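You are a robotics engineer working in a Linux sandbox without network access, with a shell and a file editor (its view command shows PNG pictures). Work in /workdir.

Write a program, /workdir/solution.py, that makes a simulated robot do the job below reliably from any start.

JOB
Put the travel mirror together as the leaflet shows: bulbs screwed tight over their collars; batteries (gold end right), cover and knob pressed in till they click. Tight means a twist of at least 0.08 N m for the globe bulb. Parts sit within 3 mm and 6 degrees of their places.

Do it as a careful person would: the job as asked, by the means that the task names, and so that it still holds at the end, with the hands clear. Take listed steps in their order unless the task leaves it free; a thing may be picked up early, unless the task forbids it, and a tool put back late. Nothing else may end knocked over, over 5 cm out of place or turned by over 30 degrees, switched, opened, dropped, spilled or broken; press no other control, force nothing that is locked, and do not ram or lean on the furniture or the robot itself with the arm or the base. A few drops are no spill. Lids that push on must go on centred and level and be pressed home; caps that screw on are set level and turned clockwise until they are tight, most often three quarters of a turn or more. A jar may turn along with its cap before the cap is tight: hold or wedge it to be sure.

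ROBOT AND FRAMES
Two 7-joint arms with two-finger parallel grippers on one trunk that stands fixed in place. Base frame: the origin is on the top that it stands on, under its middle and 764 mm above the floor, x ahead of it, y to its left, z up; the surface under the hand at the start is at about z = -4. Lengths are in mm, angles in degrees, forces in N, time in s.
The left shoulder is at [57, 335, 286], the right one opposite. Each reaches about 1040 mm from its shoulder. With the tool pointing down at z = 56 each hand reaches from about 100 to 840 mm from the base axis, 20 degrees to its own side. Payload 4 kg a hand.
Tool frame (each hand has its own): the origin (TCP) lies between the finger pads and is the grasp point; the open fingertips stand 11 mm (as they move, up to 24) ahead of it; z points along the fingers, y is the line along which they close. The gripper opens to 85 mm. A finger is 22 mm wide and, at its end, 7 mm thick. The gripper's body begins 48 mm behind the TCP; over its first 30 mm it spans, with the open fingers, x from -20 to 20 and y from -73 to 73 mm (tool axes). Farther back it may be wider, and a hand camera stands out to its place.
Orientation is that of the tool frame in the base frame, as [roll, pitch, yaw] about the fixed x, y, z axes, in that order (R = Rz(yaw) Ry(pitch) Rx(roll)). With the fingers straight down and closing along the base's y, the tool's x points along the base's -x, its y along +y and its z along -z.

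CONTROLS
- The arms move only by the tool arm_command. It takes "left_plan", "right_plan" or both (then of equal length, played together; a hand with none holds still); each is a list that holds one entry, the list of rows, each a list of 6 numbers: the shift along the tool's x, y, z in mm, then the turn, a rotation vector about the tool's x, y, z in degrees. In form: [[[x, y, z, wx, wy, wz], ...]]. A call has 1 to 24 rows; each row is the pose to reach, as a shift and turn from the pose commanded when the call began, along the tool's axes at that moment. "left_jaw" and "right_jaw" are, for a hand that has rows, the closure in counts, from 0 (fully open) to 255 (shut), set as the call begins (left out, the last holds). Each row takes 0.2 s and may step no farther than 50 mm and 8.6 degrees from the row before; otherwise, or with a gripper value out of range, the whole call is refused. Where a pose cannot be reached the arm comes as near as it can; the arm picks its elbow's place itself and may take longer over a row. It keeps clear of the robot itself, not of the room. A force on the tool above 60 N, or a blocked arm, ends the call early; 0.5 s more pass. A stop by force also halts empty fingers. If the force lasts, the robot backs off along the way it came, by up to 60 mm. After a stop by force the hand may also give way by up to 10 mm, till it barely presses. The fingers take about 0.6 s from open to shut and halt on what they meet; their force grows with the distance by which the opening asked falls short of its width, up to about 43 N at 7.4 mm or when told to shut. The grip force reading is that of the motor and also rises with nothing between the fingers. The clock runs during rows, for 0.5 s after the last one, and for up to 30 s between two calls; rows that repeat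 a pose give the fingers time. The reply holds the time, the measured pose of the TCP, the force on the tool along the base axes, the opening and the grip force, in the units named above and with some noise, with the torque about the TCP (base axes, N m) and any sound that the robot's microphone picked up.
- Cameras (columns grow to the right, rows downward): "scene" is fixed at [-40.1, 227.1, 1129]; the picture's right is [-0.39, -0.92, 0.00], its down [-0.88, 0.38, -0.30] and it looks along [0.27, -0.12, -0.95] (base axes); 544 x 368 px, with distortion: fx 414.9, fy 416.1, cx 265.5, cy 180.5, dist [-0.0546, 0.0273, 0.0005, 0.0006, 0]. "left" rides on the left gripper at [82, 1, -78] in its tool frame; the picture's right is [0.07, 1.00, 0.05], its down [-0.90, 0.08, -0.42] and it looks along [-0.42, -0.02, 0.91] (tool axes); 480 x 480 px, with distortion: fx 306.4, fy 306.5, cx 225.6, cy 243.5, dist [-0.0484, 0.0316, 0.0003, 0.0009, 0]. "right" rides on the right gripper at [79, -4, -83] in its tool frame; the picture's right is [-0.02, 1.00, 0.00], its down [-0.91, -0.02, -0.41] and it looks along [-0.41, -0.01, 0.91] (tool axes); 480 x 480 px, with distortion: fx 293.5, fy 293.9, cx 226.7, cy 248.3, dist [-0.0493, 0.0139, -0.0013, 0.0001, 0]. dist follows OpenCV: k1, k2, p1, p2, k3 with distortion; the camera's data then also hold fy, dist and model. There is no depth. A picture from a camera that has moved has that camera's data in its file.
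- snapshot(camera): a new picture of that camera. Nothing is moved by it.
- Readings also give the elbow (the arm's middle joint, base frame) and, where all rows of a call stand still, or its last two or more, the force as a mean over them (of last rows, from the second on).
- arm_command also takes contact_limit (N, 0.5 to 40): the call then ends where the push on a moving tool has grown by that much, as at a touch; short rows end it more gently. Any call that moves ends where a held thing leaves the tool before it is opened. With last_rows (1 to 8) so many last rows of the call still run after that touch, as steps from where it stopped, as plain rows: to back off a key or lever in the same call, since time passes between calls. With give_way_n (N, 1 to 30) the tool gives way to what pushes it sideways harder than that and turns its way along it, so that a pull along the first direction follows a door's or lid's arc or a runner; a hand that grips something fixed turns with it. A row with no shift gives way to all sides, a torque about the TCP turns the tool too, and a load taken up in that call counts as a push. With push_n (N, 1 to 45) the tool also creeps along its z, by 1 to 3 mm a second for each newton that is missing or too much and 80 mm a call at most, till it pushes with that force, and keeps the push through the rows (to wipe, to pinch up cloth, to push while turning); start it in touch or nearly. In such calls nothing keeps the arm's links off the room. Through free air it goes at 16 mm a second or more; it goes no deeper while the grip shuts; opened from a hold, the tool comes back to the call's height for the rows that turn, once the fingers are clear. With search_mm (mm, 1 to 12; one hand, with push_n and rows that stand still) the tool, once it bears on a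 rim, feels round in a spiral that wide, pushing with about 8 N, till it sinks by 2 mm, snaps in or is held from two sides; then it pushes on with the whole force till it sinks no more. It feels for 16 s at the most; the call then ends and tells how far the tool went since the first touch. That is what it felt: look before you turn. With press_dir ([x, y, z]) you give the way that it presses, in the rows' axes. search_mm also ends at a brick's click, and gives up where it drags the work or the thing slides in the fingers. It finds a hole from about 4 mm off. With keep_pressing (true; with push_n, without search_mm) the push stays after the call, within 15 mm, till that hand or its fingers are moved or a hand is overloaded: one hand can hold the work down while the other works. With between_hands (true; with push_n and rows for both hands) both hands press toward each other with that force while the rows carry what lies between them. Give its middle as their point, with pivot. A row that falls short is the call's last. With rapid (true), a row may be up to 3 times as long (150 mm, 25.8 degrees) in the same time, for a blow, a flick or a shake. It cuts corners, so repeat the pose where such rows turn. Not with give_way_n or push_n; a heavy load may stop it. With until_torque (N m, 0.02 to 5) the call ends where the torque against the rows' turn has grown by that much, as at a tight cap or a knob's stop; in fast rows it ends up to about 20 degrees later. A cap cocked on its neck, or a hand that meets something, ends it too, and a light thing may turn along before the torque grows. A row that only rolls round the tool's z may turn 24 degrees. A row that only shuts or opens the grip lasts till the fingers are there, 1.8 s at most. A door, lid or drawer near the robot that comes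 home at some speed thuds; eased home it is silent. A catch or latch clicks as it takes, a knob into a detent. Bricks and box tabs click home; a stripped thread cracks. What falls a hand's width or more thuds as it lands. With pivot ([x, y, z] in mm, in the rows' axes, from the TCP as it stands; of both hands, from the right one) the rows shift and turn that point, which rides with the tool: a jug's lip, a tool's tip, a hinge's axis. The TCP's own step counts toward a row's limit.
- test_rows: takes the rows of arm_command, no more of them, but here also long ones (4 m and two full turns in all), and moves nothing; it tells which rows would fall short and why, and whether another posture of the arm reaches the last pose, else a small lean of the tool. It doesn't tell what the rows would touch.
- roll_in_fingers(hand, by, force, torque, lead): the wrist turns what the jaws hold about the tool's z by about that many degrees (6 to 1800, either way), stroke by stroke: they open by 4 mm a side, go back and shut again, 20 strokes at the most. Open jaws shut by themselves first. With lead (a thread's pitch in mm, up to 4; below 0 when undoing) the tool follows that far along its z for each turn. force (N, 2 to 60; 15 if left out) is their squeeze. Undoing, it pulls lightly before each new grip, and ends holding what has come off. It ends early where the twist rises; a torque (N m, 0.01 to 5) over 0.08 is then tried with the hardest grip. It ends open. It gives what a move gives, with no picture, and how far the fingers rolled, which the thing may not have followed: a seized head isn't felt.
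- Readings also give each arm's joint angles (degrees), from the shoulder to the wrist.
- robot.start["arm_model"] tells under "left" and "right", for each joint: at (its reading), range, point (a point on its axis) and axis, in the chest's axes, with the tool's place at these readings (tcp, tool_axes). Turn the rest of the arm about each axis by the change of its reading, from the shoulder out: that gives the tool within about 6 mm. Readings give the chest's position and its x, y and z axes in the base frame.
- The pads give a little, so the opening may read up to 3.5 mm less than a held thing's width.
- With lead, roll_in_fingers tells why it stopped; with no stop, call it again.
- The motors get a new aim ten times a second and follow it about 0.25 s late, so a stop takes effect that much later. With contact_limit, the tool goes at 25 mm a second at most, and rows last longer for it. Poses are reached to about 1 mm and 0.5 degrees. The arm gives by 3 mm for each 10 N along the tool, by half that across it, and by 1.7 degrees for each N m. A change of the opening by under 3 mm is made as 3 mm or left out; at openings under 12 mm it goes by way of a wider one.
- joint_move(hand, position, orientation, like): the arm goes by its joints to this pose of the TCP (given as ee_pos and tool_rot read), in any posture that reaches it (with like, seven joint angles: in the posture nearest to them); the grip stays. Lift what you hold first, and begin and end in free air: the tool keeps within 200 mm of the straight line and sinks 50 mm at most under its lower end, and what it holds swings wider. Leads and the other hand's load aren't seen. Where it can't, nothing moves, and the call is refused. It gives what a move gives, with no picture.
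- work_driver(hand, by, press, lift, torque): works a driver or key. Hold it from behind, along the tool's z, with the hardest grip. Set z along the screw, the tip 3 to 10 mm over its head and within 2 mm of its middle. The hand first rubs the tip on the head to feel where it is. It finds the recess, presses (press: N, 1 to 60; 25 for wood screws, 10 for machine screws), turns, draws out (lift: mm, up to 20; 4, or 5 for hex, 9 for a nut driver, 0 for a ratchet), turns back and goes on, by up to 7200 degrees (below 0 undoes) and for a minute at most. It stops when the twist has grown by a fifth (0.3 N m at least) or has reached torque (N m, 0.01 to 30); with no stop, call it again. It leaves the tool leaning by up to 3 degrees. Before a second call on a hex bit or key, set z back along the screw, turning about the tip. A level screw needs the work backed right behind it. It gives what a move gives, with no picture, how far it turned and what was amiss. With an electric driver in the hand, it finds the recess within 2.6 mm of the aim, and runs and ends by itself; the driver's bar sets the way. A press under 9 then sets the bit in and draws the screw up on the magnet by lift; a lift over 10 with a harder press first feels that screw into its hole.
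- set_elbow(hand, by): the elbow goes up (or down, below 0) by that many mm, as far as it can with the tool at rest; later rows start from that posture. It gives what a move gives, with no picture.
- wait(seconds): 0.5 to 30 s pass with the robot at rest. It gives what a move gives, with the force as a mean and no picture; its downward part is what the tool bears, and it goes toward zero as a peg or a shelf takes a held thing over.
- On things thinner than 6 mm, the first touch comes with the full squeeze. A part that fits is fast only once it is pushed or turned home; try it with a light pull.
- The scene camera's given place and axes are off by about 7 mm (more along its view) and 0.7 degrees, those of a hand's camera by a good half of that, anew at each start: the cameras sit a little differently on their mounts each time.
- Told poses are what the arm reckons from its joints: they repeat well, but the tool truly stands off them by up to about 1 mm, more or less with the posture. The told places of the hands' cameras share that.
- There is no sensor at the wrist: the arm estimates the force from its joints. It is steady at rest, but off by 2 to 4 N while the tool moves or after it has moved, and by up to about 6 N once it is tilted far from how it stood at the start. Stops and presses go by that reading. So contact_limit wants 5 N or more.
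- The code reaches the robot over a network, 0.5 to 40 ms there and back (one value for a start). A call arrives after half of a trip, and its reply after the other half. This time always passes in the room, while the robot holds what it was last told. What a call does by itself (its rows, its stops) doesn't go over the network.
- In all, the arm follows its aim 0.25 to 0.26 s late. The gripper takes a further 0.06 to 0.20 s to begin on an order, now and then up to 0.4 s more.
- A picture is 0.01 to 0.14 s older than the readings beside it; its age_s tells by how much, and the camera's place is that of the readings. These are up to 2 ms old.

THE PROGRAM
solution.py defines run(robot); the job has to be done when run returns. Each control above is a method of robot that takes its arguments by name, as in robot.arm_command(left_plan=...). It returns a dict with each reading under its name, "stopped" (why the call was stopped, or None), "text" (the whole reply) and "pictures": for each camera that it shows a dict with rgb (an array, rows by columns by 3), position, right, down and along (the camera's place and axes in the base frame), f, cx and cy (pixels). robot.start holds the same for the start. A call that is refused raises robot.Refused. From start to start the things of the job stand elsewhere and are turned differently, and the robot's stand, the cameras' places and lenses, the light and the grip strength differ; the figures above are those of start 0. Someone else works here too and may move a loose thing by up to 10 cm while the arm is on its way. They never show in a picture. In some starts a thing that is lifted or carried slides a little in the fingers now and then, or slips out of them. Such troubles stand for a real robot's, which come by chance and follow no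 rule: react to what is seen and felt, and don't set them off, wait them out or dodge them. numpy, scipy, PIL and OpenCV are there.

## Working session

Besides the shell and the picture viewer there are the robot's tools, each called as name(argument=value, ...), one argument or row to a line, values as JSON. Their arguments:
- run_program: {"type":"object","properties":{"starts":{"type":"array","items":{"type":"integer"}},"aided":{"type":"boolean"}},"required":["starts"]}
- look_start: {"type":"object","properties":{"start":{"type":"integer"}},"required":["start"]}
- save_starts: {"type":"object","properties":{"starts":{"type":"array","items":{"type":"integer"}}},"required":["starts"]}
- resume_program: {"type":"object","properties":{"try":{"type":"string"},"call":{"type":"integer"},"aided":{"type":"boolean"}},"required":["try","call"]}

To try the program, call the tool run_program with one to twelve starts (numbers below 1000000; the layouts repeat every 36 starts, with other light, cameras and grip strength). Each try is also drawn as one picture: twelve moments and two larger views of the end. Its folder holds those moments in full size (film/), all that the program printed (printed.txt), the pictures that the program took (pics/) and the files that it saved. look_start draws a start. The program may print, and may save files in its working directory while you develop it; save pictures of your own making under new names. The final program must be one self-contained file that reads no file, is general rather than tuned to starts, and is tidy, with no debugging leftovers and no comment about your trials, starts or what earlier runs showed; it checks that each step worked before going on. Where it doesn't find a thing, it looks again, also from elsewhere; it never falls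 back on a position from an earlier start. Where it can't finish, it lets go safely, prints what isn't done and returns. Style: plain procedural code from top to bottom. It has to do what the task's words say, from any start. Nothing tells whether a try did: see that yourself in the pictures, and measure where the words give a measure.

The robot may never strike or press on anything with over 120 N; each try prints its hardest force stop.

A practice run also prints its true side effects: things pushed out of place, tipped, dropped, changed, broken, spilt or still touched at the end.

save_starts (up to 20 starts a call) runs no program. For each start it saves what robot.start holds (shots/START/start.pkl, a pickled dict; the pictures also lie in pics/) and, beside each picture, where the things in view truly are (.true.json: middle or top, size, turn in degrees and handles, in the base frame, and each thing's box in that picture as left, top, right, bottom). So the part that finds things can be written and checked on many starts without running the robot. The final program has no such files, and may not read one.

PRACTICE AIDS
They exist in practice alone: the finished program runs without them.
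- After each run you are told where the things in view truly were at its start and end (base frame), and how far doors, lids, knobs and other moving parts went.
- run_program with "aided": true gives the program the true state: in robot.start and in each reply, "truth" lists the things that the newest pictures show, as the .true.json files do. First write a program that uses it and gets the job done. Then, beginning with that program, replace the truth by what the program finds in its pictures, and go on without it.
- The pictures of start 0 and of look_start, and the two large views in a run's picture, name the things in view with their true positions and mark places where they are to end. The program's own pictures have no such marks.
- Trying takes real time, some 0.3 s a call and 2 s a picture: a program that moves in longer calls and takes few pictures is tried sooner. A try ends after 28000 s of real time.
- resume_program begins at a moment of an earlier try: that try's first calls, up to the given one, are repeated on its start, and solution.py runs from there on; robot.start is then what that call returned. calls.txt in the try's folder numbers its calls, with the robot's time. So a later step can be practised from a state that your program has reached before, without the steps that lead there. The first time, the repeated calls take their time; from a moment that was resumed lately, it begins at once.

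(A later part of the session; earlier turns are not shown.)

```bash
cd /workdir; cat dev/src/60_parts.py
```

```text
# ---------------------------------------------------------------- finding the parts

def along_edges(picture, pixels, normals):
    """Near 1 where the picture has an edge with that normal, near 0 or below elsewhere."""
    x, y = normals[..., 0], normals[..., 1]
    return dot(sample(picture.grain, pixels), np.stack([x * x - y * y, 2 * x * y], -1))


def ring_score(picture, middles, first, second):
    """How well circles with these middles and radius vectors lie on edges."""
    at = project(picture, middles).astype(np.float32)
    a, b = (project(picture, middles + radius).astype(np.float32) - at for radius in (first, second))
    return np.mean([-along_edges(picture, at + a * x + b * y, unit(b * x - a * y))
                    for x, y, _ in circle(1, 0, count=20).astype(np.float32)], axis=0)


def peaks(score, least, most):
    """The grid places of the highest local maxima."""
    score = score.astype(np.float32)
    places = np.argwhere((score > least) & (score == cv2.dilate(score, np.ones((9, 9), np.uint8))))
    return sorted(map(tuple, places), key=lambda place: -score[place])[:most]


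def resting(picture, point, height):
    """Where the line of sight through the point passes that high over the ground."""
    eye = spot(viewpoint(picture))
    levels = S.kit[2, 3] + S.scale * np.array([0, TRAY_LEVEL, MAT_LEVEL, TABLE_LEVEL])
    points = eye + np.outer((levels + height * S.scale - eye[2]) / (point[2] - eye[2]), point - eye)
    return points[np.argmax(ground_level(points) >= levels - 0.1)]


def ground_view(picture, height):
    """The plan view of what the picture shows about that high over the mat."""
    eye = viewpoint(picture)
    level = S.kit[2, 3] + S.scale * (MAT_LEVEL + height)
    span = (level - eye[2, 3]) / min(eye[2, 2], -0.5)
    middle = (spot(eye) + span * eye[:3, 2]) * (X + Y) + level * Z
    return plan_view(picture, middle, min(span, 340), 2)


def round_guesses(picture, kind):
    radius, height = KINDS[kind].width / 2 * S.scale, {"bulb": 24, "collar": 13, "knob": 15}[kind]
    points, _, seen = ground_view(picture, height)
    middles, score = points[seen], np.zeros(seen.shape)
    if kind == "bulb":
        sight = unit(middles - spot(viewpoint(picture)))
        first = unit(np.cross(sight, Y))
        score[seen] = ring_score(picture, middles, radius * first, radius * np.cross(sight, first))
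        return [shift(resting(picture, points[place], 20)) for place in peaks(score, 0.42, 10)]
    radii = [radius, 11.1 * S.scale] if kind == "collar" else [radius]
    score[seen] = np.mean([ring_score(picture, middles, r * X, r * Y) for r in radii], axis=0)
    return [shift(resting(picture, points[place], 16) - 8 * S.scale * Z) for place in peaks(score, 0.42, 20)]


def battery_guesses(picture):
    points, _, seen = ground_view(picture, 7)
    blueness = np.log((picture.rgb[..., 2] + 15) / (picture.rgb[..., 0] + 15))
    plan = sample(cv2.GaussianBlur(blueness, (0, 0), 2), project(picture, points))
    trials = combined(turn(Z, np.arange(0, 360, 10)), shift(np.outer(np.arange(-6, 25, 2), X)))
    blue, gold = (S.scale * box(a, b, -3, 3, 1, 2) for a, b in ((-21, 3), (11, 21)))
    guesses = []
    for place in peaks((plan - np.median(plan[seen])) * seen, 0.35, 14):
        poses = shift(resting(picture, points[place], 7)) @ trials
        at_blue, at_gold = (sample(blueness, project(picture, apply(poses, end))) for end in (blue, gold))
        contrast = (at_blue.mean(1) - at_gold.mean(1)) * (at_blue.mean(1) > -0.1)
        if contrast.max() > 0.7:
            poses = combined(poses[np.argsort(-contrast)[:12]], shift(np.outer([-1.5, 0, 1.5], Y)))
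            votes = [edge_votes(picture, KINDS["battery"].shape, pose)[1].sum() for pose in poses]
            guesses.append(poses[np.argmax(votes)])
    return guesses


def cover_guesses(picture):
    points, colours, seen = ground_view(picture, 16)
    light, guesses = np.log(colours.min(2) + 20), []
    middle = np.array(seen.shape) / 2
    for yaw in np.arange(0, 180, 2.0):
        rotation = cv2.getRotationMatrix2D(middle, yaw, 1)
        rows, known = (cv2.blur(cv2.warpAffine(image, rotation, seen.shape), (3, 1))
                       for image in (light, seen.astype(np.float32)))
        ridge = cv2.erode(rows, np.ones((9, 1))) - np.maximum(np.roll(rows, 10, 0), np.roll(rows, -10, 0))
        votes = np.clip(ridge / 0.08 - 1, -1, 1) * (cv2.erode(known, np.ones((21, 1))) > 0.99)
        score = cv2.blur(votes, (int(119 * S.scale), 3), borderType=cv2.BORDER_CONSTANT)
        place = cv2.invertAffineTransform(rotation) @ [*cv2.minMaxLoc(score)[3], 1]
        top = resting(picture, points[0, 0] + 2 * np.r_[place, 0], 19.4)
        guesses.append((score.max(), shift(top - 9.7 * S.scale * Z) @ turn(Z, yaw)))
    return [pose for score, pose in sorted(guesses, key=lambda guess: -guess[0])[:3] if score > 0.4]


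def adjust(kind, pose, pictures, spreads, reaches=(4, 3, 2, 2), shape=None):
    """Fits a part's pose to the pictures; the spreads are along and about the base axes."""
    def moved(values):
        return shift(values[:3]) @ turned(pose, turn(values[3:6]))

    def view(picture):
        to_camera = inv(viewpoint(picture))
        return picture, shape or KINDS[kind].shape, lambda values: to_camera @ scaled(moved(values))

    values, shares = fit([view(picture) for picture in pictures], spreads, reaches)
    return moved(values), shares


def edge_votes(picture, shape, pose):
    """The points of a shape's outline, and for each from 0 to 1 how surely an edge runs there."""
    placing = inv(viewpoint(picture)) @ scaled(pose)
    points, normals, shades = outline(picture, shape, placing)
    pixels = through_lens(picture, apply(placing, points))
    _, strength = nearest_edges(picture, pixels, normals, shades, 2)
    return points, np.maximum(along_edges(picture, pixels, normals), 0) * strength / (strength + 4)


def bulb_direction(globe, pictures):
    """The pose of a bulb whose globe is known: its base points where the pictures show one."""
    def evidence(pose, picture):
        points, votes = edge_votes(picture, KINDS["bulb"].shape, pose)
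        sight = unit(spot(globe - viewpoint(picture)))
        metal = points[:, 2] < -22.1
        counted = points[:, 2] > -32.5
        if pose[:3, 2] @ sight > 0.8:  # seen against the globe, the metal base has to look dark
            disc = apply(scaled(globe @ swing(-Z, sight)), circle(14, 0))
            base = apply(scaled(pose), lathe([(4, -25), (4, -31)]))
            white, dark = (np.median(sample(picture.rgb, project(picture, area))) for area in (disc, base))
            counted = metal | (norm(points, axis=1) < 20.01)
            votes = np.where(metal & (dark > 0.7 * white), -0.5, votes)
        return (votes - np.where(metal, 0.15, 0.25))[counted].sum()

    def score(pose):
        return sum(evidence(pose, picture) for picture in pictures)

    def at_rest(heading):
        """The poses with the base that way: sunk to the ground, and level if it has room for that."""
        poses = globe @ turn(Z, heading) @ turn(Y, np.arange(120, 65, -2))
        gaps = over_ground("bulb", poses)
        sunk = np.argmax(np.r_[gaps[1:] < min(gaps[0], 0) - 2, True])
        return poses[[sunk, min(sunk, 15)]]

    lying = max((pose for heading in range(0, 360, 10) for pose in at_rest(heading)), key=score)
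    heading = atan2(lying[1, 2], lying[0, 2])
    lying = max((pose for change in range(-6, 7, 2) for pose in at_rest(heading + change)), key=score)
    in_hole = norm(spot(tray_holes() - globe)[:, :2], axis=1).min() < 4.5
    if (in_hole or over_ground("bulb", globe) > -4) and score(lying) < 1.15 * score(globe):
        return globe
    wedged = max(combined(globe, turn(Z, np.arange(0, 360, 20)), turn(Y, [67, 90, 112, 140, 165])), key=score)
    wedged = max(combined(wedged, turn(X, np.arange(-10, 11, 5)), turn(Y, np.arange(-12, 13, 6))), key=score)
    log("  direction", float(acos(lying[2, 2])), float(acos(wedged[2, 2])), float(score(wedged) / score(lying)))  #dev
    return wedged if score(wedged) > 1.07 * score(lying) else lying


def tray_holes():
    """The poses of bulbs that stand in the tray."""
    return S.tray @ shift(S.scale * np.array([(*hole, TRAY_LEVEL + 21.6) for hole in TRAY_HOLES]))


def confirm(kind, pose, picture):
    """Fits a guess to one picture. Returns the pose and the share of its outline that is there."""
    reaches = np.array([4, 3, 2, 2]) * np.sqrt(picture.focal[0] / norm(spot(pose - viewpoint(picture))))
    shape = KINDS[kind].shape[:1] if kind == "bulb" else None
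    spreads = {"bulb": [3, 3, 2, 0.01, 0.01, 0.01], "cover": [6, 6, 6, 2, 2, 6]}.get(kind, [3, 3, 2, 8, 8, 6])
    pose, shares = adjust(kind, pose, [picture], spreads, reaches, shape)
    return pose, shares[0]


def in_view(picture, kind, pose):
    points = apply(scaled(pose), KINDS[kind].shape[0][0])
    eye = spot(viewpoint(picture))
    return (is_clear(picture, project(picture, points)).mean() > (0.6 if kind == "cover" else 0.85)
            and unit(eye - spot(pose))[2] > 0.55 and not hidden(spot(pose), eye))


def loose(kind=None):
    return [part for part in S.parts if part.seat is None and kind in (None, part.kind)]


def free_seats(kind):
    return [seat for seat in KINDS[kind].seats if all(part.seat != seat for part in S.parts)]


def forget(part):
    S.parts = [other for other in S.parts if other is not part]


def forget_surplus(wanted):
    """Forgets the most doubtful loose parts where more were seen than the mirror takes."""
    for kind in KINDS:
        ranked = sorted(loose(kind), key=lambda part: (part is not wanted, -part.share))
        for part in ranked[len(free_seats(kind)):]:
            forget(part)


def new_part(kind, pose, share, picture):
    return SimpleNamespace(kind=kind, pose=pose, share=share, span=norm(spot(pose - viewpoint(picture))),
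                           seat=None, proud=0, done=False, failures=0, grips=[])


def on_its_side(part):
    return part.kind in ("collar", "knob") and part.pose[2, 2] < 0.7


def is_credible(kind, pose, share):
    """Whether a fitted outline is that of a part, and not an edge or a fitting of the mirror."""
    if share <= KINDS[kind].least_share or pose[2, 3] < ground_level(spot(pose)) and kind == "cover":
        return False
    return kind in LONG or distance(spot(pose), fittings()) > 9 or kind != "knob" and share > 0.88


def sightings(picture):
    """The loose parts that one picture shows."""
    found = []
    for kind in filter(free_seats, KINDS):
        finder = {"battery": battery_guesses, "cover": cover_guesses}.get(kind)
        for guess in finder(picture) if finder else round_guesses(picture, kind):
            pose, share = confirm(kind, guess, picture)
            if is_credible(kind, pose, share) and in_view(picture, kind, pose):
                found.append(new_part(kind, pose, share, picture))
    taken = [thing for part in S.parts if part.seat for thing in part_obstacles(part)]
    kept = []
    for part in sorted(found, key=lambda part: 0.25 * (part.kind == "knob") - part.share):
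        if distance(spot(part.pose), taken) > 3:
            kept.append(part)
            taken += part_obstacles(part)
    return kept


def scan(picture):
    """Brings the list of loose parts up to date with a picture."""
    def worth(part):
        return part.share - part.span / 500

    missed = loose()
    for seen in sightings(picture):
        within = 60 if seen.kind == "cover" else 18
        same = [part for part in missed if norm(spot(part.pose - seen.pose)) < within]
        known = next((part for part in same if part.kind == seen.kind), None)
        missed = [part for part in missed if part is not known]
        moved = known and norm(spot(known.pose - seen.pose)) > 6 and seen.span < 330
        if same and worth(seen) < max(map(worth, same)) and not moved:
            continue
        if seen.kind == "bulb":
            seen.pose = bulb_direction(shift(spot(seen.pose)), [picture])
        if known:
            known.pose, known.share, known.span = seen.pose, seen.share, seen.span
        else:
            S.parts.append(seen)
    for part in missed:
        near = norm(spot(part.pose - viewpoint(picture))) < 290
        if near and in_view(picture, part.kind, part.pose) and not on_its_side(part):
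            if confirm(part.kind, part.pose, picture)[1] < KINDS[part.kind].least_share - 0.1:
                forget(part)
    log("parts", *(f"{p.kind[:3]}{spot(p.pose)[:2].round().astype(int).tolist()}".replace(" ", "") for p in loose()))  #dev


def on_an_edge(part):
    """Whether the part lies at a step in the ground."""
    return np.ptp(ground_level(surface(part.kind, shift(circle(5, 0, count=4)) @ part.pose))) > 1


def settled(kind, poses, picture):
    """The poses, moved along the picture's line of sight until they rest on the ground."""
    for _ in range(2):
        sight = spot(poses - viewpoint(picture))
        poses = shift(-sight * (over_ground(kind, poses) / sight[:, 2])[:, None]) @ poses
    return poses


def measure(part, pictures):
    """Refines a loose part's pose from close pictures. Returns the share of its outline that they show.

    From a single picture, the part is taken to rest level on the ground.
    """
    kind, pose = part.kind, part.pose
    sight = spot(pose - viewpoint(pictures[0]))
    spin = 5 * (kind in LONG) + 0.01

    def best_fit(starts, spreads, shape=None):
        return max((adjust(kind, start, pictures, spreads, (7, 5, 3, 2), shape) for start in starts),
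                   key=lambda result: result[1].mean())

    if kind == "bulb":
        starts = shift(spot(pose) + np.outer([0, 8, -8, 16], sight / sight[2]))
        pose, shares = best_fit(starts[:1] if len(pictures) == 1 else starts, [3, 3, 3, 0.01, 0.01, 0.01], BALL)
        pose = bulb_direction(pose, pictures)
    else:
        level = shift(spot(pose)) @ turn(Z, atan2(pose[1, 0], pose[0, 0]))
        heights = np.unique(ground_level(surface(kind, level))) + S.scale * KINDS[kind].seats[0][2] - pose[2, 3]
        beside = shift(np.outer([0, -3.5, 3.5] if kind == "battery" else [0], Y))
        starts = combined(shift(np.outer(heights, sight / sight[2])) @ level, beside)
        pose, shares = best_fit(starts, [2, 2, 0.02, 0.01, 0.01, spin])
        if len(pictures) > 1:
            tilts = {"battery": turn(Y, [0, -12, 12, -24, 24]), "cover": turn(Y, [0, -4, 4, -8, 8])}.get(
                kind, turn(circle(22, 0, count=8)))
            tilted = settled(kind, level @ tilts, pictures[0]) if shares.mean() < 0.9 else []
            free, free_shares = best_fit([part.pose, *tilted], [3, 3, 3, 6, 6, 6])
            log("  free fit", float(over_ground(kind, free)), float(acos(free[2, 2])), free_shares, "flat", shares)  #dev
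            if free_shares.mean() > shares.mean() + (0.08 if on_an_edge(part) or free[2, 2] < 0.9 else 0.2):
                pose, shares = free, free_shares
        if kind == "battery":
            pose = shift(spot(pose)) @ turn(Z, atan2(pose[1, 0], pose[0, 0])) @ turn(Y, acos(pose[2, 0]) - 90)
    lowest = ground_level(surface(kind, pose)).min() + S.scale * min(KINDS[kind].seats[0][2], 20)
    log("  measured", kind, spot(pose), float(acos(pose[2, 2])), shares, off_truth(kind, pose))  #dev
    if shares[-1] > 0.4:
        part.pose = raised(pose, max(lowest - pose[2, 3], 0))
    return shares[-1]


def changed_spots():
    """Where the scene camera shows a small thing that it didn't show at first, the plainest first."""
    def detail(rgb):
        return cv2.GaussianBlur(abs(rgb - cv2.medianBlur(rgb.astype(np.uint8), 21)).mean(2), (0, 0), 3)

    now = without(photograph("scene"), S.parts)
    now.clear &= S.overview.clear
    change = cv2.GaussianBlur(abs(now.rgb - S.overview.rgb).mean(2), (0, 0), 3)
    points, _, seen = plan_view(now, spot(on_kit(0, 0, MAT_LEVEL + 12)), 750, 4)
    score = sample(change * (detail(now.rgb) > detail(S.overview.rgb)), project(now, points)) * seen
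    log("changed", *(f"{points[place][:2].round()} {score[place]:.1f}" for place in peaks(score, 5, 12)))  #dev
    return [resting(now, points[place], 15) for place in peaks(score, 9, 6)]


def side_pose(kind, point, pictures):
    """The best pose for a collar or knob on its side near the point, and its share of the outline."""
    ticks = np.arange(-12, 13, 6)
    spots = np.array([point + (x, y, 0) for x in ticks for y in ticks])
    spots[:, 2] = ground_level(spots) + S.scale * KINDS[kind].width / 2
    fits = [adjust(kind, start, pictures, [3, 3, 0.5, 0.01, 0.01, 8], (6, 3, 2))
            for start in combined(shift(spots), turn(Z, np.arange(0, 360, 24)), turn(Y, 90))]
    pose, shares = max(fits, key=lambda result: result[1].mean())
    log("  on its side", spot(pose), pose[:3, 2], shares, off_truth(kind, pose))  #dev
    return pose, shares.mean()
```

```bash
cd /workdir; cat dev/src/70_plan.py dev/src/90_job.py
```

```text
# ---------------------------------------------------------------- choosing grips

def holds(part):
    """Ways to hold the part: (frames with y across the grip, width, depth past the middle, pitches, cost).

    From a cost of LOOSE_HOLD on, they only serve to move it to a better spot.
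    """
    kind, centre, axis = part.kind, shift(spot(part.pose)), part.pose[:3, 2]
    width, depth = S.scale * KINDS[kind].width, S.scale * KINDS[kind].seats[0][2] - 2.7
    heading = centre @ turn(Z, atan2(axis[1], axis[0]))
    slight, steep = [0, 6, 12, 20, 30, 40], [0, 15, 30, 42, 52, 60]
    aside = shift(np.outer([0, -5, 5], X))
    if kind == "battery":
        by_ends = combined(part.pose, turn(Z, [90, 270]), aside)
        return [(part.pose @ turn(Z, [0, 180]), width, depth, slight, 0),
                (by_ends, 49.5 * S.scale, depth, [0, 12], LOOSE_HOLD)]
    if kind == "cover":  # off its middle, so that the camera sees one end
        return [(part.pose @ turn(Z, [0, 180]) @ shift(X * offset), width, depth, slight, cost)
                for offset, cost in ((35, 0), (70, 2), (0, 3), (-35, 4), (-70, 6))]
    if kind != "bulb" and abs(axis[2]) > 0.7:
        frames = centre @ swing(Z, axis * np.sign(axis[2])) @ turn(Z, np.arange(0, 360, 15))
        return [(frames, width, depth, slight, 0), (frames, width, -2.5, [0], 6)]
    if kind != "bulb":
        return [(heading @ turn(Z, [0, 180]), width, width / 2 - 3, steep, 0),
                (heading @ turn(Z, [90, 270]), 16.3 * S.scale, 0, [0, 12], LOOSE_HOLD)]
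    skews = np.arange(0, 360, 18)
    frames = heading @ turn(Z, skews)
    to_base = -frames[:, :3, 1] @ axis
    by_globe = abs(to_base) < 0.35
    found = [(frames[by_globe], width, width / 2 - 3, slight if axis[2] > 0.9 else steep, 0),
             (frames[by_globe], width, 3, [0, 12], 4)]
    for frame, share in zip(frames[~by_globe], to_base[~by_globe]):  # one pad on the neck's rim
        more = S.scale * max(22 * abs(share) + 12.5 * np.sqrt(1 - min(share ** 2, 1)) - 20, 0)
        found.append(((frame @ shift(Y * np.sign(share) * more / 2))[None], width + more, 3, [0], LOOSE_HOLD))
    if abs(axis[2]) < 0.5:
        tip = -35.5 * S.scale * axis
        depth = min(5, width / 2 - 2.5 + tip[2])
        found.append((shift(tip) @ frames[skews % 180 == 0], 11.6 * S.scale, depth, [0, 12], LOOSE_HOLD + 4))
        for frame, share in zip(frames, to_base):
            if abs(share) > 0.85:  # from end to end
                middle = (tip - np.sign(share) * width / 2 * frame[:3, 1]) * [0.5, 0.5, tip[2] < 0]
                length = width / 2 + abs(share) * norm(tip)
                found.append((shift(middle) @ frame @ aside, length, depth, [0], LOOSE_HOLD + 2))
    return found


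def grips(part, firm):
    """For each hand and way to hold the part: (hand, tool poses, width, their costs)."""
    found = []
    for frames, width, depth, pitches, cost in holds(part):
        for pitch in sorted({*pitches, *-np.array(pitches)}) if cost < LOOSE_HOLD or not firm else ():
            past_middle = min(10, (depth - 11 * abs(np.sin(np.radians(pitch)))) / np.cos(np.radians(pitch)))
            tools = frames @ turn(Y, pitch) @ DOWN @ shift(Z * (past_middle - fingertip(width)))
            costs = cost + 3 * np.maximum(-tools[:, 2, 0], 0)
            for failed in part.grips:
                costs += 5 * (abs(tools[:, :3, 1] @ failed[:3, 1]) > 0.93) + 5 * (pose_gap(tools, failed) < 25)
            if part.kind == "bulb":
                fingers = apply(tools, np.r_[finger_points(width + 10, -1), finger_points(width + 10, 1)])
                costs[distance(fingers, part_obstacles(part)).min(1) < 1] = np.inf
            for hand in HANDS:
                effort = costs + pose_cost(hand, tools, width + 10, part)
                effort += abs(wrist_roll(hand, tools)) / 200 + 4 * (hand != S.working)
                usable = np.isfinite(effort)
                if usable.any():
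                    cramped = np.isinf(pose_cost(hand, raised(tools[usable], 70), width + 22, part))
                    found.append((hand, tools[usable], width, effort[usable] + 8 * cramped))
    return sorted(found, key=lambda grip: grip[3].min())


def plan(part, choices, places, most_lean, liking=None):
    """The best of these grips for setting the part at one of these poses, or None."""
    best = None
    for hand, tools, width, costs in choices:
        ends = places[None] @ (inv(part.pose) @ tools)[:, None]
        leans = acos(-ends[..., 2, 2])
        costs = np.where(leans.min(1) > most_lean, np.inf, costs)
        for i in np.argsort(costs)[:5]:
            if costs[i] >= (best.cost if best else np.inf):
                break
            usable = leans[i] <= most_lean
            totals = costs[i] + pose_cost(hand, ends[i, usable], width + 8, part)
            totals += 5 * leans[i, usable] / most_lean
            totals += abs(wrist_roll(hand, ends[i, usable]) - wrist_roll(hand, tools[i])) / 200
            totals += liking(hand, ends[i, usable]) if liking else 0
            if totals.min() < (best.cost if best else np.inf):
                best = SimpleNamespace(cost=totals.min(), hand=hand, tool=tools[i], width=width,
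                                       place=places[usable][totals.argmin()], seat=None, in_hole=False)
    return best


def plan_to_seat(part, choices, seats):
    spins = {"battery": [0], "cover": [0, 180]}.get(part.kind, np.arange(0, 360, 15))
    most_lean = 13 if part.kind in ("battery", "bulb") else 21

    def liking(hand, tools):
        if part.kind == "bulb":  # leave the wrist room to screw
            return OUTWARD[hand] * wrist_roll(hand, tools) / 80 + 2
        return norm(spot(tools @ S.mount[hand] - S.mirror)[:, :2], axis=1) / 100

    for seat in seats:
        way = plan(part, choices, on_mirror(*seat) @ turn(Z, spins), most_lean, liking)
        if way:
            way.seat = seat
            return way
    return None


def hole_places(part):
    """The poses of a bulb in those holes of the tray that are free and can be reached from above."""
    others = [thing for other in loose() if other is not part for thing in part_obstacles(other)]
    holes = tray_holes()
    spare = np.max([posture(hand, raised(holes, 12) @ DOWN).spare for hand in HANDS], axis=0)
    free = (distance(spot(holes), others) > 26) & (norm(spot(holes - part.pose), axis=1) > 5)
    return combined(holes[free & (spare > 15)], turn(Z, np.arange(0, 360, 20)))


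def direct_plan(part, seats):
    """A way to set the part in a seat, or to stand a bulb in the tray, where it can be taken from above."""
    choices = grips(part, True)
    way = plan_to_seat(part, choices, seats) if part.kind != "bulb" or part.pose[2, 2] > 0.9 else None
    if way is None and part.kind == "bulb" and len(hole_places(part)):
        way = plan(part, choices, hole_places(part), 66)
        if way:
            way.in_hole = True
    return way


def open_spots(part):
    """For a few spots on the ground with room for the part, the best first, the frames that it fits in."""
    grid = np.array([(x, y, 0) for x in range(-480, 481, 30) for y in range(-300, 181, 30)])
    spots = apply(scaled(S.kit), grid)
    spots[:, 2] = ground_level(spots)
    things = obstacles(part)
    rooms = [distance(spots + 8 * Z, things), S.unknown(spots + 20 * Z), S.unknown(spots + 150 * Z) - 30]
    room = np.min(rooms, 0).clip(0, 80)
    reach = [posture(hand, shift(spots + 20 * Z) @ DOWN).spare for hand in HANDS]
    on_mat, away = inside(MAT, S.kit, spots), norm(spots - spot(part.pose), axis=1)
    cost = -room - np.minimum(reach, 110).sum(0) / 4 + away / 20 - 20 * (on_mat > 0)
    usable = (room > 40) & (abs(on_mat) > 30) & (np.max(reach, 0) > 15)
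    chosen = []
    for point in spots[usable][np.argsort(cost[usable])]:
        if len(chosen) < 10 and all(norm(point - spot(other[0])) > 80 for other in chosen):
            frames = shift(point) @ turn(Z, atan2(S.kit[1, 0], S.kit[0, 0]) + np.arange(0, 360, 30))
            body = apply(scaled(set_on(frames, part.kind)), np.array(KINDS[part.kind].balls, float)[:, :3])
            frames = frames[(distance(body, things).min(1) > 25) & (np.ptp(ground_level(body), axis=1) < 1)]
            chosen += [frames] if len(frames) else []
    return chosen


def set_on(frames, kind, tilt=None):
    """The poses of a part that rests on the ground at these frames; without a tilt, as it lies best."""
    attitude = turn(Y, 67 * (kind == "bulb") if tilt is None else tilt)
    return frames @ raised(attitude, -surface(kind, attitude)[:, 2].min())


def plan_to_open_spot(part, seats):
    """A way to move an awkwardly placed part to an open spot, from which it can go on."""
    choices, pose = grips(part, False), part.pose
    rolls = turn(Z, 0 if part.kind in LONG else np.arange(0, 360, 30))

    def onward_cost(frame):
        part.pose = set_on(frame, part.kind)
        way, part.pose = direct_plan(part, seats), pose
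        return way.cost if way else np.inf

    for tilt in {"bulb": (67, 90, 115, 140), "collar": (0, 90), "knob": (0, 90)}.get(part.kind, (0,)):
        for frames in open_spots(part):
            if plan(part, choices, combined(set_on(frames, part.kind, tilt), rolls), 62):
                distinct = frames if part.kind in (*LONG, "bulb") else frames[:1]
                costs = np.array([onward_cost(frame) for frame in distinct])
                frames = frames[np.resize(costs, len(frames)) < costs.min() + 8]
                way = len(frames) and plan(part, choices, combined(set_on(frames, part.kind, tilt), rolls), 62)
                if way:
                    way.cost += costs.min() + 4
                    return way
    return None


def best_plan(part, seats):
    way = direct_plan(part, seats)
    ways = [way] if way and way.cost < 22 else list(filter(None, [way, plan_to_open_spot(part, seats)]))
    if not ways:
        raise RuntimeError(f"no way was found to take the {part.kind}")
    return min(ways, key=lambda way: way.cost)


def best_tool(tools, opening, skip, liking, hands=HANDS):
    """The hand and the one of these tool poses that suit best."""
    costs = {hand: pose_cost(hand, tools, opening, skip) + liking(hand, tools) + 5 * (hand != S.working)
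             for hand in hands}
    hand = min(hands, key=lambda hand: costs[hand].min(initial=np.inf))
    if not np.isfinite(costs[hand]).any():
        raise RuntimeError("no hand can get there")
    return hand, tools[costs[hand].argmin()]


# ---------------------------------------------------------------- the job

def begin(robot):
    vars(S).update(
        robot=robot, reply=robot.start, sounds="", working=None, held=None, in_hand=None, parts=[],
        kit=None, tray=None, mirror=None, scale=0.96, unknown=None, chance=np.random.default_rng(0),
        eye={camera: np.eye(4) for camera in (*HANDS, "scene")}, aim={}, mount={}, shoulder={},
        overview=None, poor_views=[], refused={hand: [] for hand in HANDS})
    for hand in HANDS:
        axis = robot.start["arm_model"][hand]["point"][0]
        S.shoulder[hand] = np.array([axis[0], axis[1], 0]) + robot.start["chest position"]
        S.aim[hand] = measured(hand)
        S.mount[hand] = inv(S.aim[hand]) @ camera_pose(robot.start["pictures"][hand])


def advance(part, seats):
    """Takes a loose part and fits it in one of the seats, or sets it down where it can be taken better."""
    pictures = inspect(part, seats)
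    if part.failures > 1:
        forget_surplus(part)
    way = best_plan(part, seats)
    log("plan", part.kind, "seat" if way.seat else "tray" if way.in_hole else "spot", way.hand, "cost", float(way.cost), "lean", float(acos(-way.tool[2, 2])), "w", float(way.width), spot(way.place))  #dev
    hand, local = way.hand, inv(S.mirror) @ way.place
    take(part, way, pictures)
    if way.seat is None:
        set_down(hand, way.place, way.in_hole)
        return
    tool = way.place @ inv(S.in_hand)
    travel(hand, raised(tool, 55), then=tool)
    picture = photograph(hand)
    check_grip(picture)
    if not follow_mirror(picture, way.seat):
        find_mirror_again()
        travel(hand, raised(S.mirror @ local @ inv(S.in_hand), 55))
    place, S.sounds = S.mirror @ local, ""
    if part.kind == "bulb":
        start_thread(hand, place)
    elif part.kind != "collar":
        push_in(hand, place)
    elif lower(hand, place) > 4 and feel_in(hand, place) > 10:
        raise RuntimeError("the collar does not go over its socket")
    part.seat, part.proud = way.seat, height_over(hand, place) if part.kind == "bulb" else 0
    let_go(hand)
    finish(part)


def finish(part):
    """Presses or screws home a part that is in its seat, and checks that it sits right."""
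    set_mirror(S.mirror)
    if part.kind == "bulb":
        tighten(part)
    elif part.kind != "collar" and "snap" not in S.sounds:
        press_home(part)
        if "snap" not in S.sounds:
            part.seat = None
            raise RuntimeError(f"the {part.kind} did not click")
    if check_seat(part) > 2.2 and part.kind == "bulb":
        tighten(part)
    part.done = True


def recover(use_tray):
    """After a failed step: lifts the hand clear and sets down what it still holds."""
    hand, part = S.working, S.held
    if hand is None or part is None and reading(hand, "opening") > FULL_OPENING - 3:
        return
    if part is None or move(hand, raised(S.aim[hand], 25), contact_limit=8):
        let_go(hand)
        return
    part.pose = measured(hand) @ S.in_hand
    in_hole = use_tray and part.kind == "bulb" and part.pose[2, 2] > 0.95
    attitude = shift(-spot(part.pose)) @ part.pose
    places = hole_places(part) if in_hole else combined(
        np.concatenate(open_spots(part)), raised(attitude, -surface(part.kind, attitude)[:, 2].min()))
    _, above = best_tool(raised(places @ inv(S.in_hand), 6), reading(hand, "opening") + 9, part,
                         lambda hand, tools: pose_gap(tools, S.aim[hand]) / 150, [hand])
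    set_down(hand, raised(above @ S.in_hand, -6), in_hole)


def put_down_here():
    """Lowers the held part until it bears and lets go."""
    move(S.working, raised(S.aim[S.working], -S.aim[S.working][2, 3]), contact_limit=7)
    let_go(S.working)


def examine(point, kind):
    """Looks closely at a spot where something new lies; a collar or knob may be on its side there."""
    pictures = [look_at(point, 220)]
    scan(pictures[0])
    known = distance(point, [thing for part in S.parts for thing in part_obstacles(part)]) < 12
    if kind in ("collar", "knob") and not loose(kind) and not known:
        for _ in range(2):
            pictures.append(look_at(point, 220, S.working, not_from=[picture.told for picture in pictures]))
            scan(pictures[-1])
        pose, share = side_pose(kind, point, pictures)
        if share > 0.54 and not loose(kind):
            S.parts.append(new_part(kind, pose, share, pictures[0]))


def search(kind):
    """Looks where the table has changed, then all over it, until it finds a loose part of that kind."""
    if S.working:
        attempt(park, S.working)
    for point in changed_spots():
        attempt(examine, point, kind)
        if loose(kind):
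            return
    inner = [(x, y) for x in (-390, -130, 130, 390) for y in (-200, -20, 150)]
    outer = [(-380, 380), (-590, 250), (-590, 0), (-590, -250), (-380, -380), (-130, -380)]
    for x, y in inner[::1 if kind in ("cover", "bulb") else -1] + outer + [(-x, y) for x, y in outer[::-1]]:
        place = spot(on_kit(x, y, MAT_LEVEL))
        attempt(lambda: scan(look_at(place, S.chance.uniform(270, 340), roll=S.chance.uniform(-90, 90))))
        if loose(kind):
            return


def attempt(step, *arguments):
    """Runs one step. Returns whether it worked."""
    try:
        step(*arguments)
    except Exception as trouble:
        print("Trouble:", trouble)
        crashed(trouble)  #dev
        return False
    return True


def next_part(kind, seats):
    """The loose part to take next, and the free seats in the order in which to try them."""
    def gap(part, seat):
        return norm(spot(part.pose - on_mirror(*seat))[:2])

    def urgency(part):
        hemmed_in = kind == "bulb" and min(gap(part, seat) for seat in seats) < 90  # once its neighbours stand
        return part.share + 0.9 * (part.pose[2, 2] > 0.9) + 1.8 * hemmed_in - part.failures

    parts = sorted(loose(kind), key=urgency, reverse=True)
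    chosen = next((part for part in parts if part.failures < 3 and grips(part, False)), parts[0])
    others = [part for part in loose() if part is not chosen]
    seats = sorted(seats, key=lambda seat: -min([120] + [gap(part, seat) for part in others]))
    first = max(chosen.failures - 1, 0) % len(seats)
    return chosen, seats[first:] + seats[:first]


def missing(kind):
    return len(KINDS[kind].seats) - sum(part.kind == kind and part.done for part in S.parts)


def fill(kind):
    """Fits parts of one kind until their seats are taken."""
    searches = 0
    for _ in range(5 * len(KINDS[kind].seats) + 12):
        unfinished = [part for part in S.parts if part.seat and not part.done and part.failures < 8]
        free = free_seats(kind)
        dump(DEV.calls)  #dev
        if unfinished:
            part = unfinished[0]
            worked = attempt(finish, part)
        elif free and loose(kind):
            part, free = next_part(kind, free)
            log("=====", kind, spot(part.pose), "->", np.array(free[0]))  #dev
            worked = attempt(advance, part, free)
        elif free and searches < 2:
            log("===== search", kind)  #dev
            search(kind)
            searches += not loose(kind)
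            continue
        else:
            return
        if not worked:
            part.failures += 1
            if not any(attempt(recover, use_tray) for use_tray in (True, False, False, False)):
                put_down_here()
            if part.failures > 5 and part.seat is None:
                forget(part)


def follow_leaflet():
    """Takes the steps in their order, each only once the one before is complete."""
    for kind in KINDS:
        fill(kind)
        if missing(kind):
            raise RuntimeError(f"a {kind} could not be fitted")


def review():
    """Looks over the whole mirror and makes sure that the parts on top are still in their seats."""
    look_at(spot(S.mirror), 340)
    for part in S.parts:
        if part.done and part.kind in ON_TOP:
            attempt(check_seat, part)


def assemble():
    map_space([])
    for hand in sorted(HANDS, key=lambda hand: -OUTWARD[hand] * S.aim[hand][1, 3]):
        park(hand)
    S.overview = photograph("scene")
    if not any(attempt(find_mirror, x, y) for x in (380, 600) for y in (-40, 280, -350)):
        raise RuntimeError("the mirror was not found")
    map_space([])
    measure_mirror()
    survey()
    follow_leaflet()
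    attempt(review)
    follow_leaflet()


def withdraw():
    if S.held:
        put_down_here()
    if S.working:
        park(S.working)


def run(robot):
    robot = recorder(robot)  #dev
    begin(robot)
    attempt(assemble)
    attempt(withdraw)
    for kind in filter(missing, KINDS):
        print(f"Not done: {missing(kind)} x {kind}.")
```

```bash
cd /workdir; cat dev/src/20_world.py dev/src/30_arm.py
```

```text
# ---------------------------------------------------------------- obstacles

def block(frame, x0, x1, y0, y1, z0, z1):
    """An obstacle is a box with rounded upright edges: its pose, half sizes and edge radius."""
    low, high = S.scale * np.array([[x0, y0, z0], [x1, y1, z1]])
    return frame @ shift((low + high) / 2), (high - low) / 2, 0.0


def column(frame, radius, z0, z1):
    return frame @ shift(Z * (z0 + z1) / 2), np.array([0, 0, (z1 - z0) / 2]), radius


def part_obstacles(part):
    if part.kind == "cover":
        return [block(part.pose, *COVER, -9.7, 9.7)]
    frame = part.pose @ turn(Y, 90) if part.kind == "battery" else part.pose
    return [column(frame, *S.scale * np.array(step)) for step in KINDS[part.kind].steps]


def fittings():
    """The sockets and the cradles' ends."""
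    return ([column(on_mirror(*socket, 0), 10.5, 0, 15.2) for socket in SOCKETS]
            + [block(S.mirror, x + side - 6, x + side + 6, y - 10.75, y + 10.75, 0, 9.4)
               for x, y in CRADLES for side in (-23, 23)])


def obstacles(skip=None):
    """Everything known that stands above the mat, but for one part."""
    found = [column(np.eye(4), 52, -20, 62), column(shift(90 * Z) @ turn(Y, -12), 28, 0, 1100),
             (shift([-12, 0, 85]), np.array([40, 0, 30]), 28)]
    for shoulder in S.shoulder.values():
        foot = shift([*shoulder[:2], 0])
        found += [column(foot, 50, 0, 220), column(foot, 72, 220, 345), (foot, np.array([52, 52, 6]), 0)]
    if S.kit is None:
        return found
    leaflet = on_kit(0, 0, TABLE_LEVEL) @ shift(192 * Y)
    found += [block(S.tray, *TRAY, MAT_LEVEL, TRAY_LEVEL), block(S.mirror, *FRAME, MAT_LEVEL, 0),
              (leaflet @ turn(X, 60) @ shift([0, 50, -8]), np.array([212, 50, 10]), 0),
              (leaflet @ turn(X, 61.5) @ shift([0, 205, -12]), np.array([220, 110, 16]), 0),
              (leaflet @ shift([0, 150, 70]), np.array([212, 60, 70]), 0),
              column(on_mirror(*SHAFT, 0), 3, 0, 11), *fittings()]
    for part in S.parts:
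        if part is not skip and part is not S.held:
            found += part_obstacles(part)
    return found


def distance(points, things):
    """From each point to the nearest of these obstacles; below 0 inside one."""
    flat = points.reshape(-1, 3)
    nearest = np.full(len(flat), 100.0)
    for frame, half, radius in things:
        local = (flat - spot(frame)) @ frame[:3, :3]
        across, along, up = (abs(local) - half).T
        side = np.hypot(np.maximum(across, 0), np.maximum(along, 0)) - radius
        side += np.minimum(np.maximum(across, along), 0)
        outer = np.hypot(np.maximum(side, 0), np.maximum(up, 0))
        nearest = np.minimum(nearest, outer + np.minimum(np.maximum(side, up), 0))
    return nearest.reshape(points.shape[:-1])


def fingertip(opening):
    """How far the fingertips stand ahead of the TCP."""
    return np.sqrt(57.15 ** 2 - (opening / 2 - 6) ** 2) - 32.85


def finger_points(opening, side):
    tip, pad = fingertip(opening), opening / 2
    profile = [(pad, tip), (pad + 7, tip), (pad + 13, tip - 8), (pad + 13, tip - 20),
               (pad + 16, tip - 32), (pad, tip - 37), (pad + 32, tip - 42)]
    return np.array([[x, side * y, z] for y, z in profile for x in (-11, 0, 11)])


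def hand_balls(opening):
    """Balls (x, y, z, radius) in the tool frame that cover the gripper, camera and wrist."""
    balls = [(0, 0, -96, 42), (0, 0, -135, 44), (0, 0, -175, 44), (0, 0, -215, 44), (0, 0, -265, 50),
             (0, 0, -310, 56), (84, 0, -97, 27), (55, 0, -105, 24), (-40, 0, -94, 26), (0, 0, -66, 22)]
    for side in (-1, 1):
        balls += [(60, side * 30, -148, 30), (0, side * 52, -72, 26), (0, side * 28, -66, 22),
                  (0, side * (opening / 2 + 19), fingertip(opening) - 52, 18)]
        balls += [(*point, 0) for point in finger_points(opening, side)]
    return np.array(balls, float)


def posture(hand, tools):
    """The joint angles for these tool poses with the elbow up, and how well they are in reach."""
    along = tools[..., :3, 2]
    wrist = spot(tools) - WRIST_TO_TCP * along
    arm = wrist - S.shoulder[hand]
    span, bearing, ahead = norm(arm, axis=-1), atan2(arm[..., 1], arm[..., 0]), unit(arm * (X + Y))
    j2 = acos(arm[..., 2] / span) - acos((UPPER_ARM ** 2 + span ** 2 - FOREARM ** 2) / (2 * UPPER_ARM * span))
    j4 = 180 - acos((UPPER_ARM ** 2 + FOREARM ** 2 - span ** 2) / (2 * UPPER_ARM * FOREARM))
    lean = np.radians(j2)[..., None]
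    elbow = S.shoulder[hand] + UPPER_ARM * (np.sin(lean) * ahead + np.cos(lean) * Z)
    forearm, across = unit(wrist - elbow), np.cross(Z, ahead)
    hinge = unit(np.cross(forearm, along))
    j5 = atan2(dot(np.cross(across, hinge), forearm), dot(across, hinge))
    j6 = acos(dot(forearm, along))
    j7 = atan2(-dot(hinge, tools[..., :3, 0]), -dot(hinge, tools[..., :3, 1]))
    sign = OUTWARD[hand]
    joints = np.stack([-sign * bearing, j2, 0 * j2, j4, sign * j5, j6, sign * j7], -1)
    spare = np.min([span - 248, 729 - span, 2 * (108 - j6), 2 * (88 + sign * bearing),
                    2 * (165 - sign * bearing)], axis=0)
    return SimpleNamespace(joints=joints, spare=spare, elbow=elbow, wrist=wrist)


def wrist_roll(hand, tools):
    return posture(hand, tools).joints[..., 6]


def robot_balls(hand, tools, opening):
    """The middles and radii of balls that cover the hand and arm at each tool pose."""
    balls, arm = hand_balls(opening), posture(hand, tools)
    links = [arm.elbow + share * (end - arm.elbow)
             for end in (arm.wrist, S.shoulder[hand]) for share in (0.1, 0.35, 0.6)]
    middles = np.concatenate([apply(tools, balls[:, :3]), np.stack(links, -2)], -2)
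    return middles, np.r_[balls[:, 3], np.full(len(links), 62.0)]


def pose_cost(hand, tools, opening, skip=None):
    """How awkward each tool pose is; infinite where it is out of reach or would touch something."""
    arm = posture(hand, tools)
    roll = abs(arm.joints[:, 6])
    cost = np.maximum(1 - arm.spare / 60, 0) * 3 + np.maximum(roll - 115, 0) / 15
    cost += (arm.joints[:, 4] / 60) ** 2 + np.maximum(15 - arm.joints[:, 5], 0) / 3
    cost += np.clip(3 - arm.joints[:, 1] / 4, 0, 3)
    from_other_shoulder = 0.9 * arm.wrist + 0.1 * arm.elbow - S.shoulder[hand] * [1, -1, 1]
    cost += np.interp(norm(from_other_shoulder, axis=1), [140, 190], [14, 0])
    possible = (arm.spare > 0) & (roll < 158) & (tools[:, 2, 2] < -0.2)
    for refused in S.refused[hand]:
        cost += 25 * (pose_gap(tools, refused) < 60)
    cost[~possible] = np.inf
    if possible.any():
        middles, radii = robot_balls(hand, tools[possible], opening)
        room = (distance(middles, obstacles(skip)) - radii).min(1)
        doubt = (S.unknown(middles) - radii).min(1)
        above = (middles[..., 2] - radii - ground_level(middles)).min(1)
        crowding = np.maximum(8 - room, 0) / 2 + np.interp(doubt, [-200, -10, 5, 25], [150, 40, 6, 0])
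        cost[possible] += np.where((room > 0.5) & (above > 0.5), crowding, np.inf)
    return cost


# ---------------------------------------------------------------- moving the arms

def measured(hand):
    pose = shift(S.reply[hand + "_ee_pos"])
    pose[:3, :3] = Rotation.from_euler("xyz", S.reply[hand + "_tool_rot"], degrees=True).as_matrix()
    return pose


def reading(hand, name):
    return np.asarray(S.reply[f"{hand}_{name}"], float)


def as_rows(start, poses):
    relative = inv(start) @ np.array(poses)
    turns = turn_vector(relative)
    for i in range(1, len(turns)):
        if norm(turns[i - 1]) > 120 and turns[i] @ turns[i - 1] < 0:
            turns[i] *= 1 - 360 / norm(turns[i])
    return [np.c_[spot(relative), turns].round(4).tolist()]


def steps_through(start, waypoints, step, angle):
    poses = []
    for goal in waypoints:
        offset, vector = spot(goal) - spot(start), turn_vector(inv(start) @ goal)
        count = int(max(norm(offset) / step, norm(vector) / angle)) + 1
        shares = np.arange(1, count + 1) / count
        poses += list(shift(np.outer(shares, offset)) @ start @ turn(vector, shares))
        start = goal
    return poses


def move(hand, *waypoints, opening=None, step=45.0, angle=8.4, rest=0, **options):
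    """Goes straight from pose to pose. Returns why the robot stopped early, or None."""
    poses = steps_through(S.aim[hand], waypoints or [S.aim[hand]], step, angle)
    poses += poses[-1:] * rest
    if opening is not None:
        options[hand + "_jaw"] = int(round(255 * (1 - min(opening, FULL_OPENING) / FULL_OPENING)))
    while poses:
        batch, poses = poses[:24], poses[24:]
        S.reply = S.robot.arm_command(**{hand + "_plan": as_rows(S.aim[hand], batch)}, **options)
        S.sounds += str(S.reply.get("heard") or "")
        stopped, short = S.reply["stopped"], "out of reach" in S.reply["text"]
        S.aim[hand] = measured(hand) if stopped or short else batch[-1]
        if "push_n" in options:
            S.aim[hand] = raised(measured(hand), -max(reading(hand, "force")[2], 0) / STIFFNESS)
        if S.held is not None and reading(hand, "opening") < 4:
            S.held.pose, S.held = shift([*spot(measured(hand))[:2], S.mirror[2, 3]]), None
            raise RuntimeError("the part slipped out of the fingers")
        if stopped and "left the tool" in stopped:
            remaining = batch[pose_gap(batch, S.aim[hand]).argmin():]
            poses = steps_through(S.aim[hand], remaining, step, angle) + poses
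        elif stopped or short:
            return stopped or "out of reach"
    return None


def free_move(hand, *waypoints, **options):
    """A move that should touch nothing."""
    stopped = move(hand, *waypoints, **options)
    if stopped:
        raise RuntimeError(f"the {hand} arm stopped: {stopped}")
    goal = S.aim[hand]
    if norm(spot(measured(hand)) - spot(goal)) > 1.5:
        S.aim[hand] = shift(spot(measured(hand)) - spot(goal)) @ goal
        move(hand, goal, step=10)


def arc(hand, start, goal, floor, extra_turns, inward=0, turning=(0, 1)):
    """Tool poses from over the start to over the goal, round the arm's own base and none under the floor.

    The way bends inward by that much, and the tool changes its orientation in that share of it.
    """
    ends = []
    for tool in (start, goal):
        arm = spot(tool) - S.shoulder[hand]
        bearing = atan2(arm[1], arm[0])
        local = turn(Z, -bearing) @ tool
        roll = turn_vector(inv(swing(-Z, local[:3, 2]) @ DOWN) @ local)[2]
        ends.append(np.r_[bearing, norm(arm[:2]), tool[2, 3], roll, local[:3, 2]])
    ends[1][3] += 360 * extra_turns

    def poses(count):
        shares = np.linspace(0, 1, count)
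        bearing, radius, height = (ends[0] + np.outer(shares, ends[1] - ends[0])).T[:3]
        attitude = (ends[0] + np.outer(np.interp(shares, turning, (0, 1)), ends[1] - ends[0]))[:, 3:]
        radius = np.maximum(radius - inward * np.sin(np.pi * shares), np.minimum(radius, 330))
        along = unit(attitude[:, 1:])
        over_shoulder = np.maximum(height, floor) - S.shoulder[hand][2]
        wrist = np.c_[radius, 0 * radius, over_shoulder] - WRIST_TO_TCP * along
        limits = np.sqrt(np.maximum(np.array([[248], [729]]) ** 2 - dot(wrist[:, 1:], wrist[:, 1:]), 0))
        wrist[:, 0] = np.clip(wrist[:, 0], *limits)
        tools = shift(wrist + WRIST_TO_TCP * along) @ swing(-Z, along) @ DOWN @ turn(Z, attitude[:, 0])
        return shift(S.shoulder[hand]) @ turn(Z, bearing) @ tools

    changes = inv(poses(17)[:-1]) @ poses(17)[1:]
    rows_each = max(norm(spot(changes), axis=1).max() / 43, norm(turn_vector(changes), axis=1).max() / 8)
    return poses(2 + int(16 * rows_each))


def routes(hand, goal, opening, extra_turns):
    """The three best ways to the goal: low, in reach, and clear for the arm and what it holds."""
    start, things = S.aim[hand], obstacles()

    def rooms(tools):
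        middles, radii = robot_balls(hand, tools, opening)
        if S.held:
            balls = S.scale * np.array(KINDS[S.held.kind].balls, float)
            middles = np.concatenate([middles, apply(tools @ S.in_hand, balls[:, :3])], 1)
            radii = np.r_[radii, balls[:, 3]]
        gaps = [S.unknown(middles) - 10] + [distance(middles, [thing]) for thing in things]
        return (gaps - radii).min((1, 2))

    ends = np.array([start, goal])
    at_ends = rooms(ends) - 2
    wanted = np.minimum(np.maximum(at_ends, rooms(raised(ends, 60)) - 2), 10)
    lowest = min(ends[:, 2, 3].max(), 140)
    found = []
    for rise in (0, 20, 45, 80, 130, 200, 280):
        for turning in ((0, 1), (0.3, 1), (0, 0.7)):
            for inward in (0, 100, -100):
                tools = arc(hand, start, goal, lowest + rise, extra_turns, inward, turning)
                legs = np.array(steps_through(start, tools[:1], 30, 9) + steps_through(goal, tools[-1:], 30, 9))
                lacking = np.r_[wanted - rooms(tools), np.minimum(at_ends, 3) - rooms(legs),
                                -12 - posture(hand, tools).spare.min()].clip(0).sum()
                found.append((lacking + rise / 20 + len(tools) / 10, lacking, tools))
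            if min(way[1] for way in found) < 1:
                break
        if min(way[1] for way in found) < 1:
            break
    return [tools for _, _, tools in sorted(found, key=lambda way: way[0])[:3]]


def travel(hand, goal, opening=None, then=None, may_unwind=True):
    """Takes the hand up, across and down to the goal, in a posture that can go on to `then`."""
    if S.working not in (None, hand):
        park(S.working)
    S.working = hand
    shoulder_flipped = abs(reading(hand, "joint angles")[0] - posture(hand, S.aim[hand]).joints[0]) > 100
    if shoulder_flipped and not S.held:
        attempt(unwind, hand)
    onward = [goal] if then is None else [goal, then]
    joints, posed = reading(hand, "joint angles"), posture(hand, goal)

    def final_roll(extra_turns):
        tools = arc(hand, S.aim[hand], goal, 0, extra_turns)
        rolls = np.unwrap(posture(hand, tools).joints[:, [4, 6]].sum(1), period=360)
        return abs(joints[4] + joints[6] + rolls[-1] - rolls[0] - posed.joints[4])

    objections = []
    for extra_turns in sorted((0, -1, 1), key=final_roll)[:2]:
        for tools in routes(hand, goal, max(reading(hand, "opening"), opening or 0), extra_turns):
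            rows = as_rows(S.aim[hand], [*tools[:-1:len(tools) // 20 + 1], tools[-1], *onward])
            objections.append(S.robot.test_rows(**{hand + "_plan": rows})["text"])
            if "fall short" not in objections[-1]:
                free_move(hand, *tools, goal, opening=opening, rest=1)
                sag = posed.elbow - reading(hand, "elbow")
                if norm(sag) > 210:
                    S.reply = S.robot.set_elbow(hand=hand, by=float(sag[2] - 8))
                return
    if not may_unwind or "would meet" in objections[0]:
        S.refused[hand].append(onward[-1])
        raise RuntimeError(f"the {hand} arm cannot get there")
    unwind(hand)
    travel(hand, goal, opening, then, False)


def easy_pose(hand, bearing):
    """A pose high over the table, with all joints well within their ranges."""
    return shift([*S.shoulder[hand][:2], 0]) @ turn(Z, bearing) @ shift([440, 0, 345]) @ DOWN


def unwind(hand):
    """Lifts the hand and brings the arm by its joints into its natural posture."""
    arm = spot(S.aim[hand]) - S.shoulder[hand]
    tool = easy_pose(hand, np.clip(atan2(arm[1], arm[0]), -45, 45))
    move(hand, arc(hand, S.aim[hand], tool, 300, 0)[0])
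    S.reply = S.robot.joint_move(
        hand=hand, position=spot(tool).tolist(), like=posture(hand, tool).joints.tolist(),
        orientation=Rotation.from_matrix(tool[:3, :3]).as_euler("xyz", degrees=True).tolist())
    S.aim[hand] = measured(hand)


def park(hand):
    """Swings the arm out to its own side, high above everything."""
    travel(hand, easy_pose(hand, 80 * OUTWARD[hand]))
    S.working = None
```

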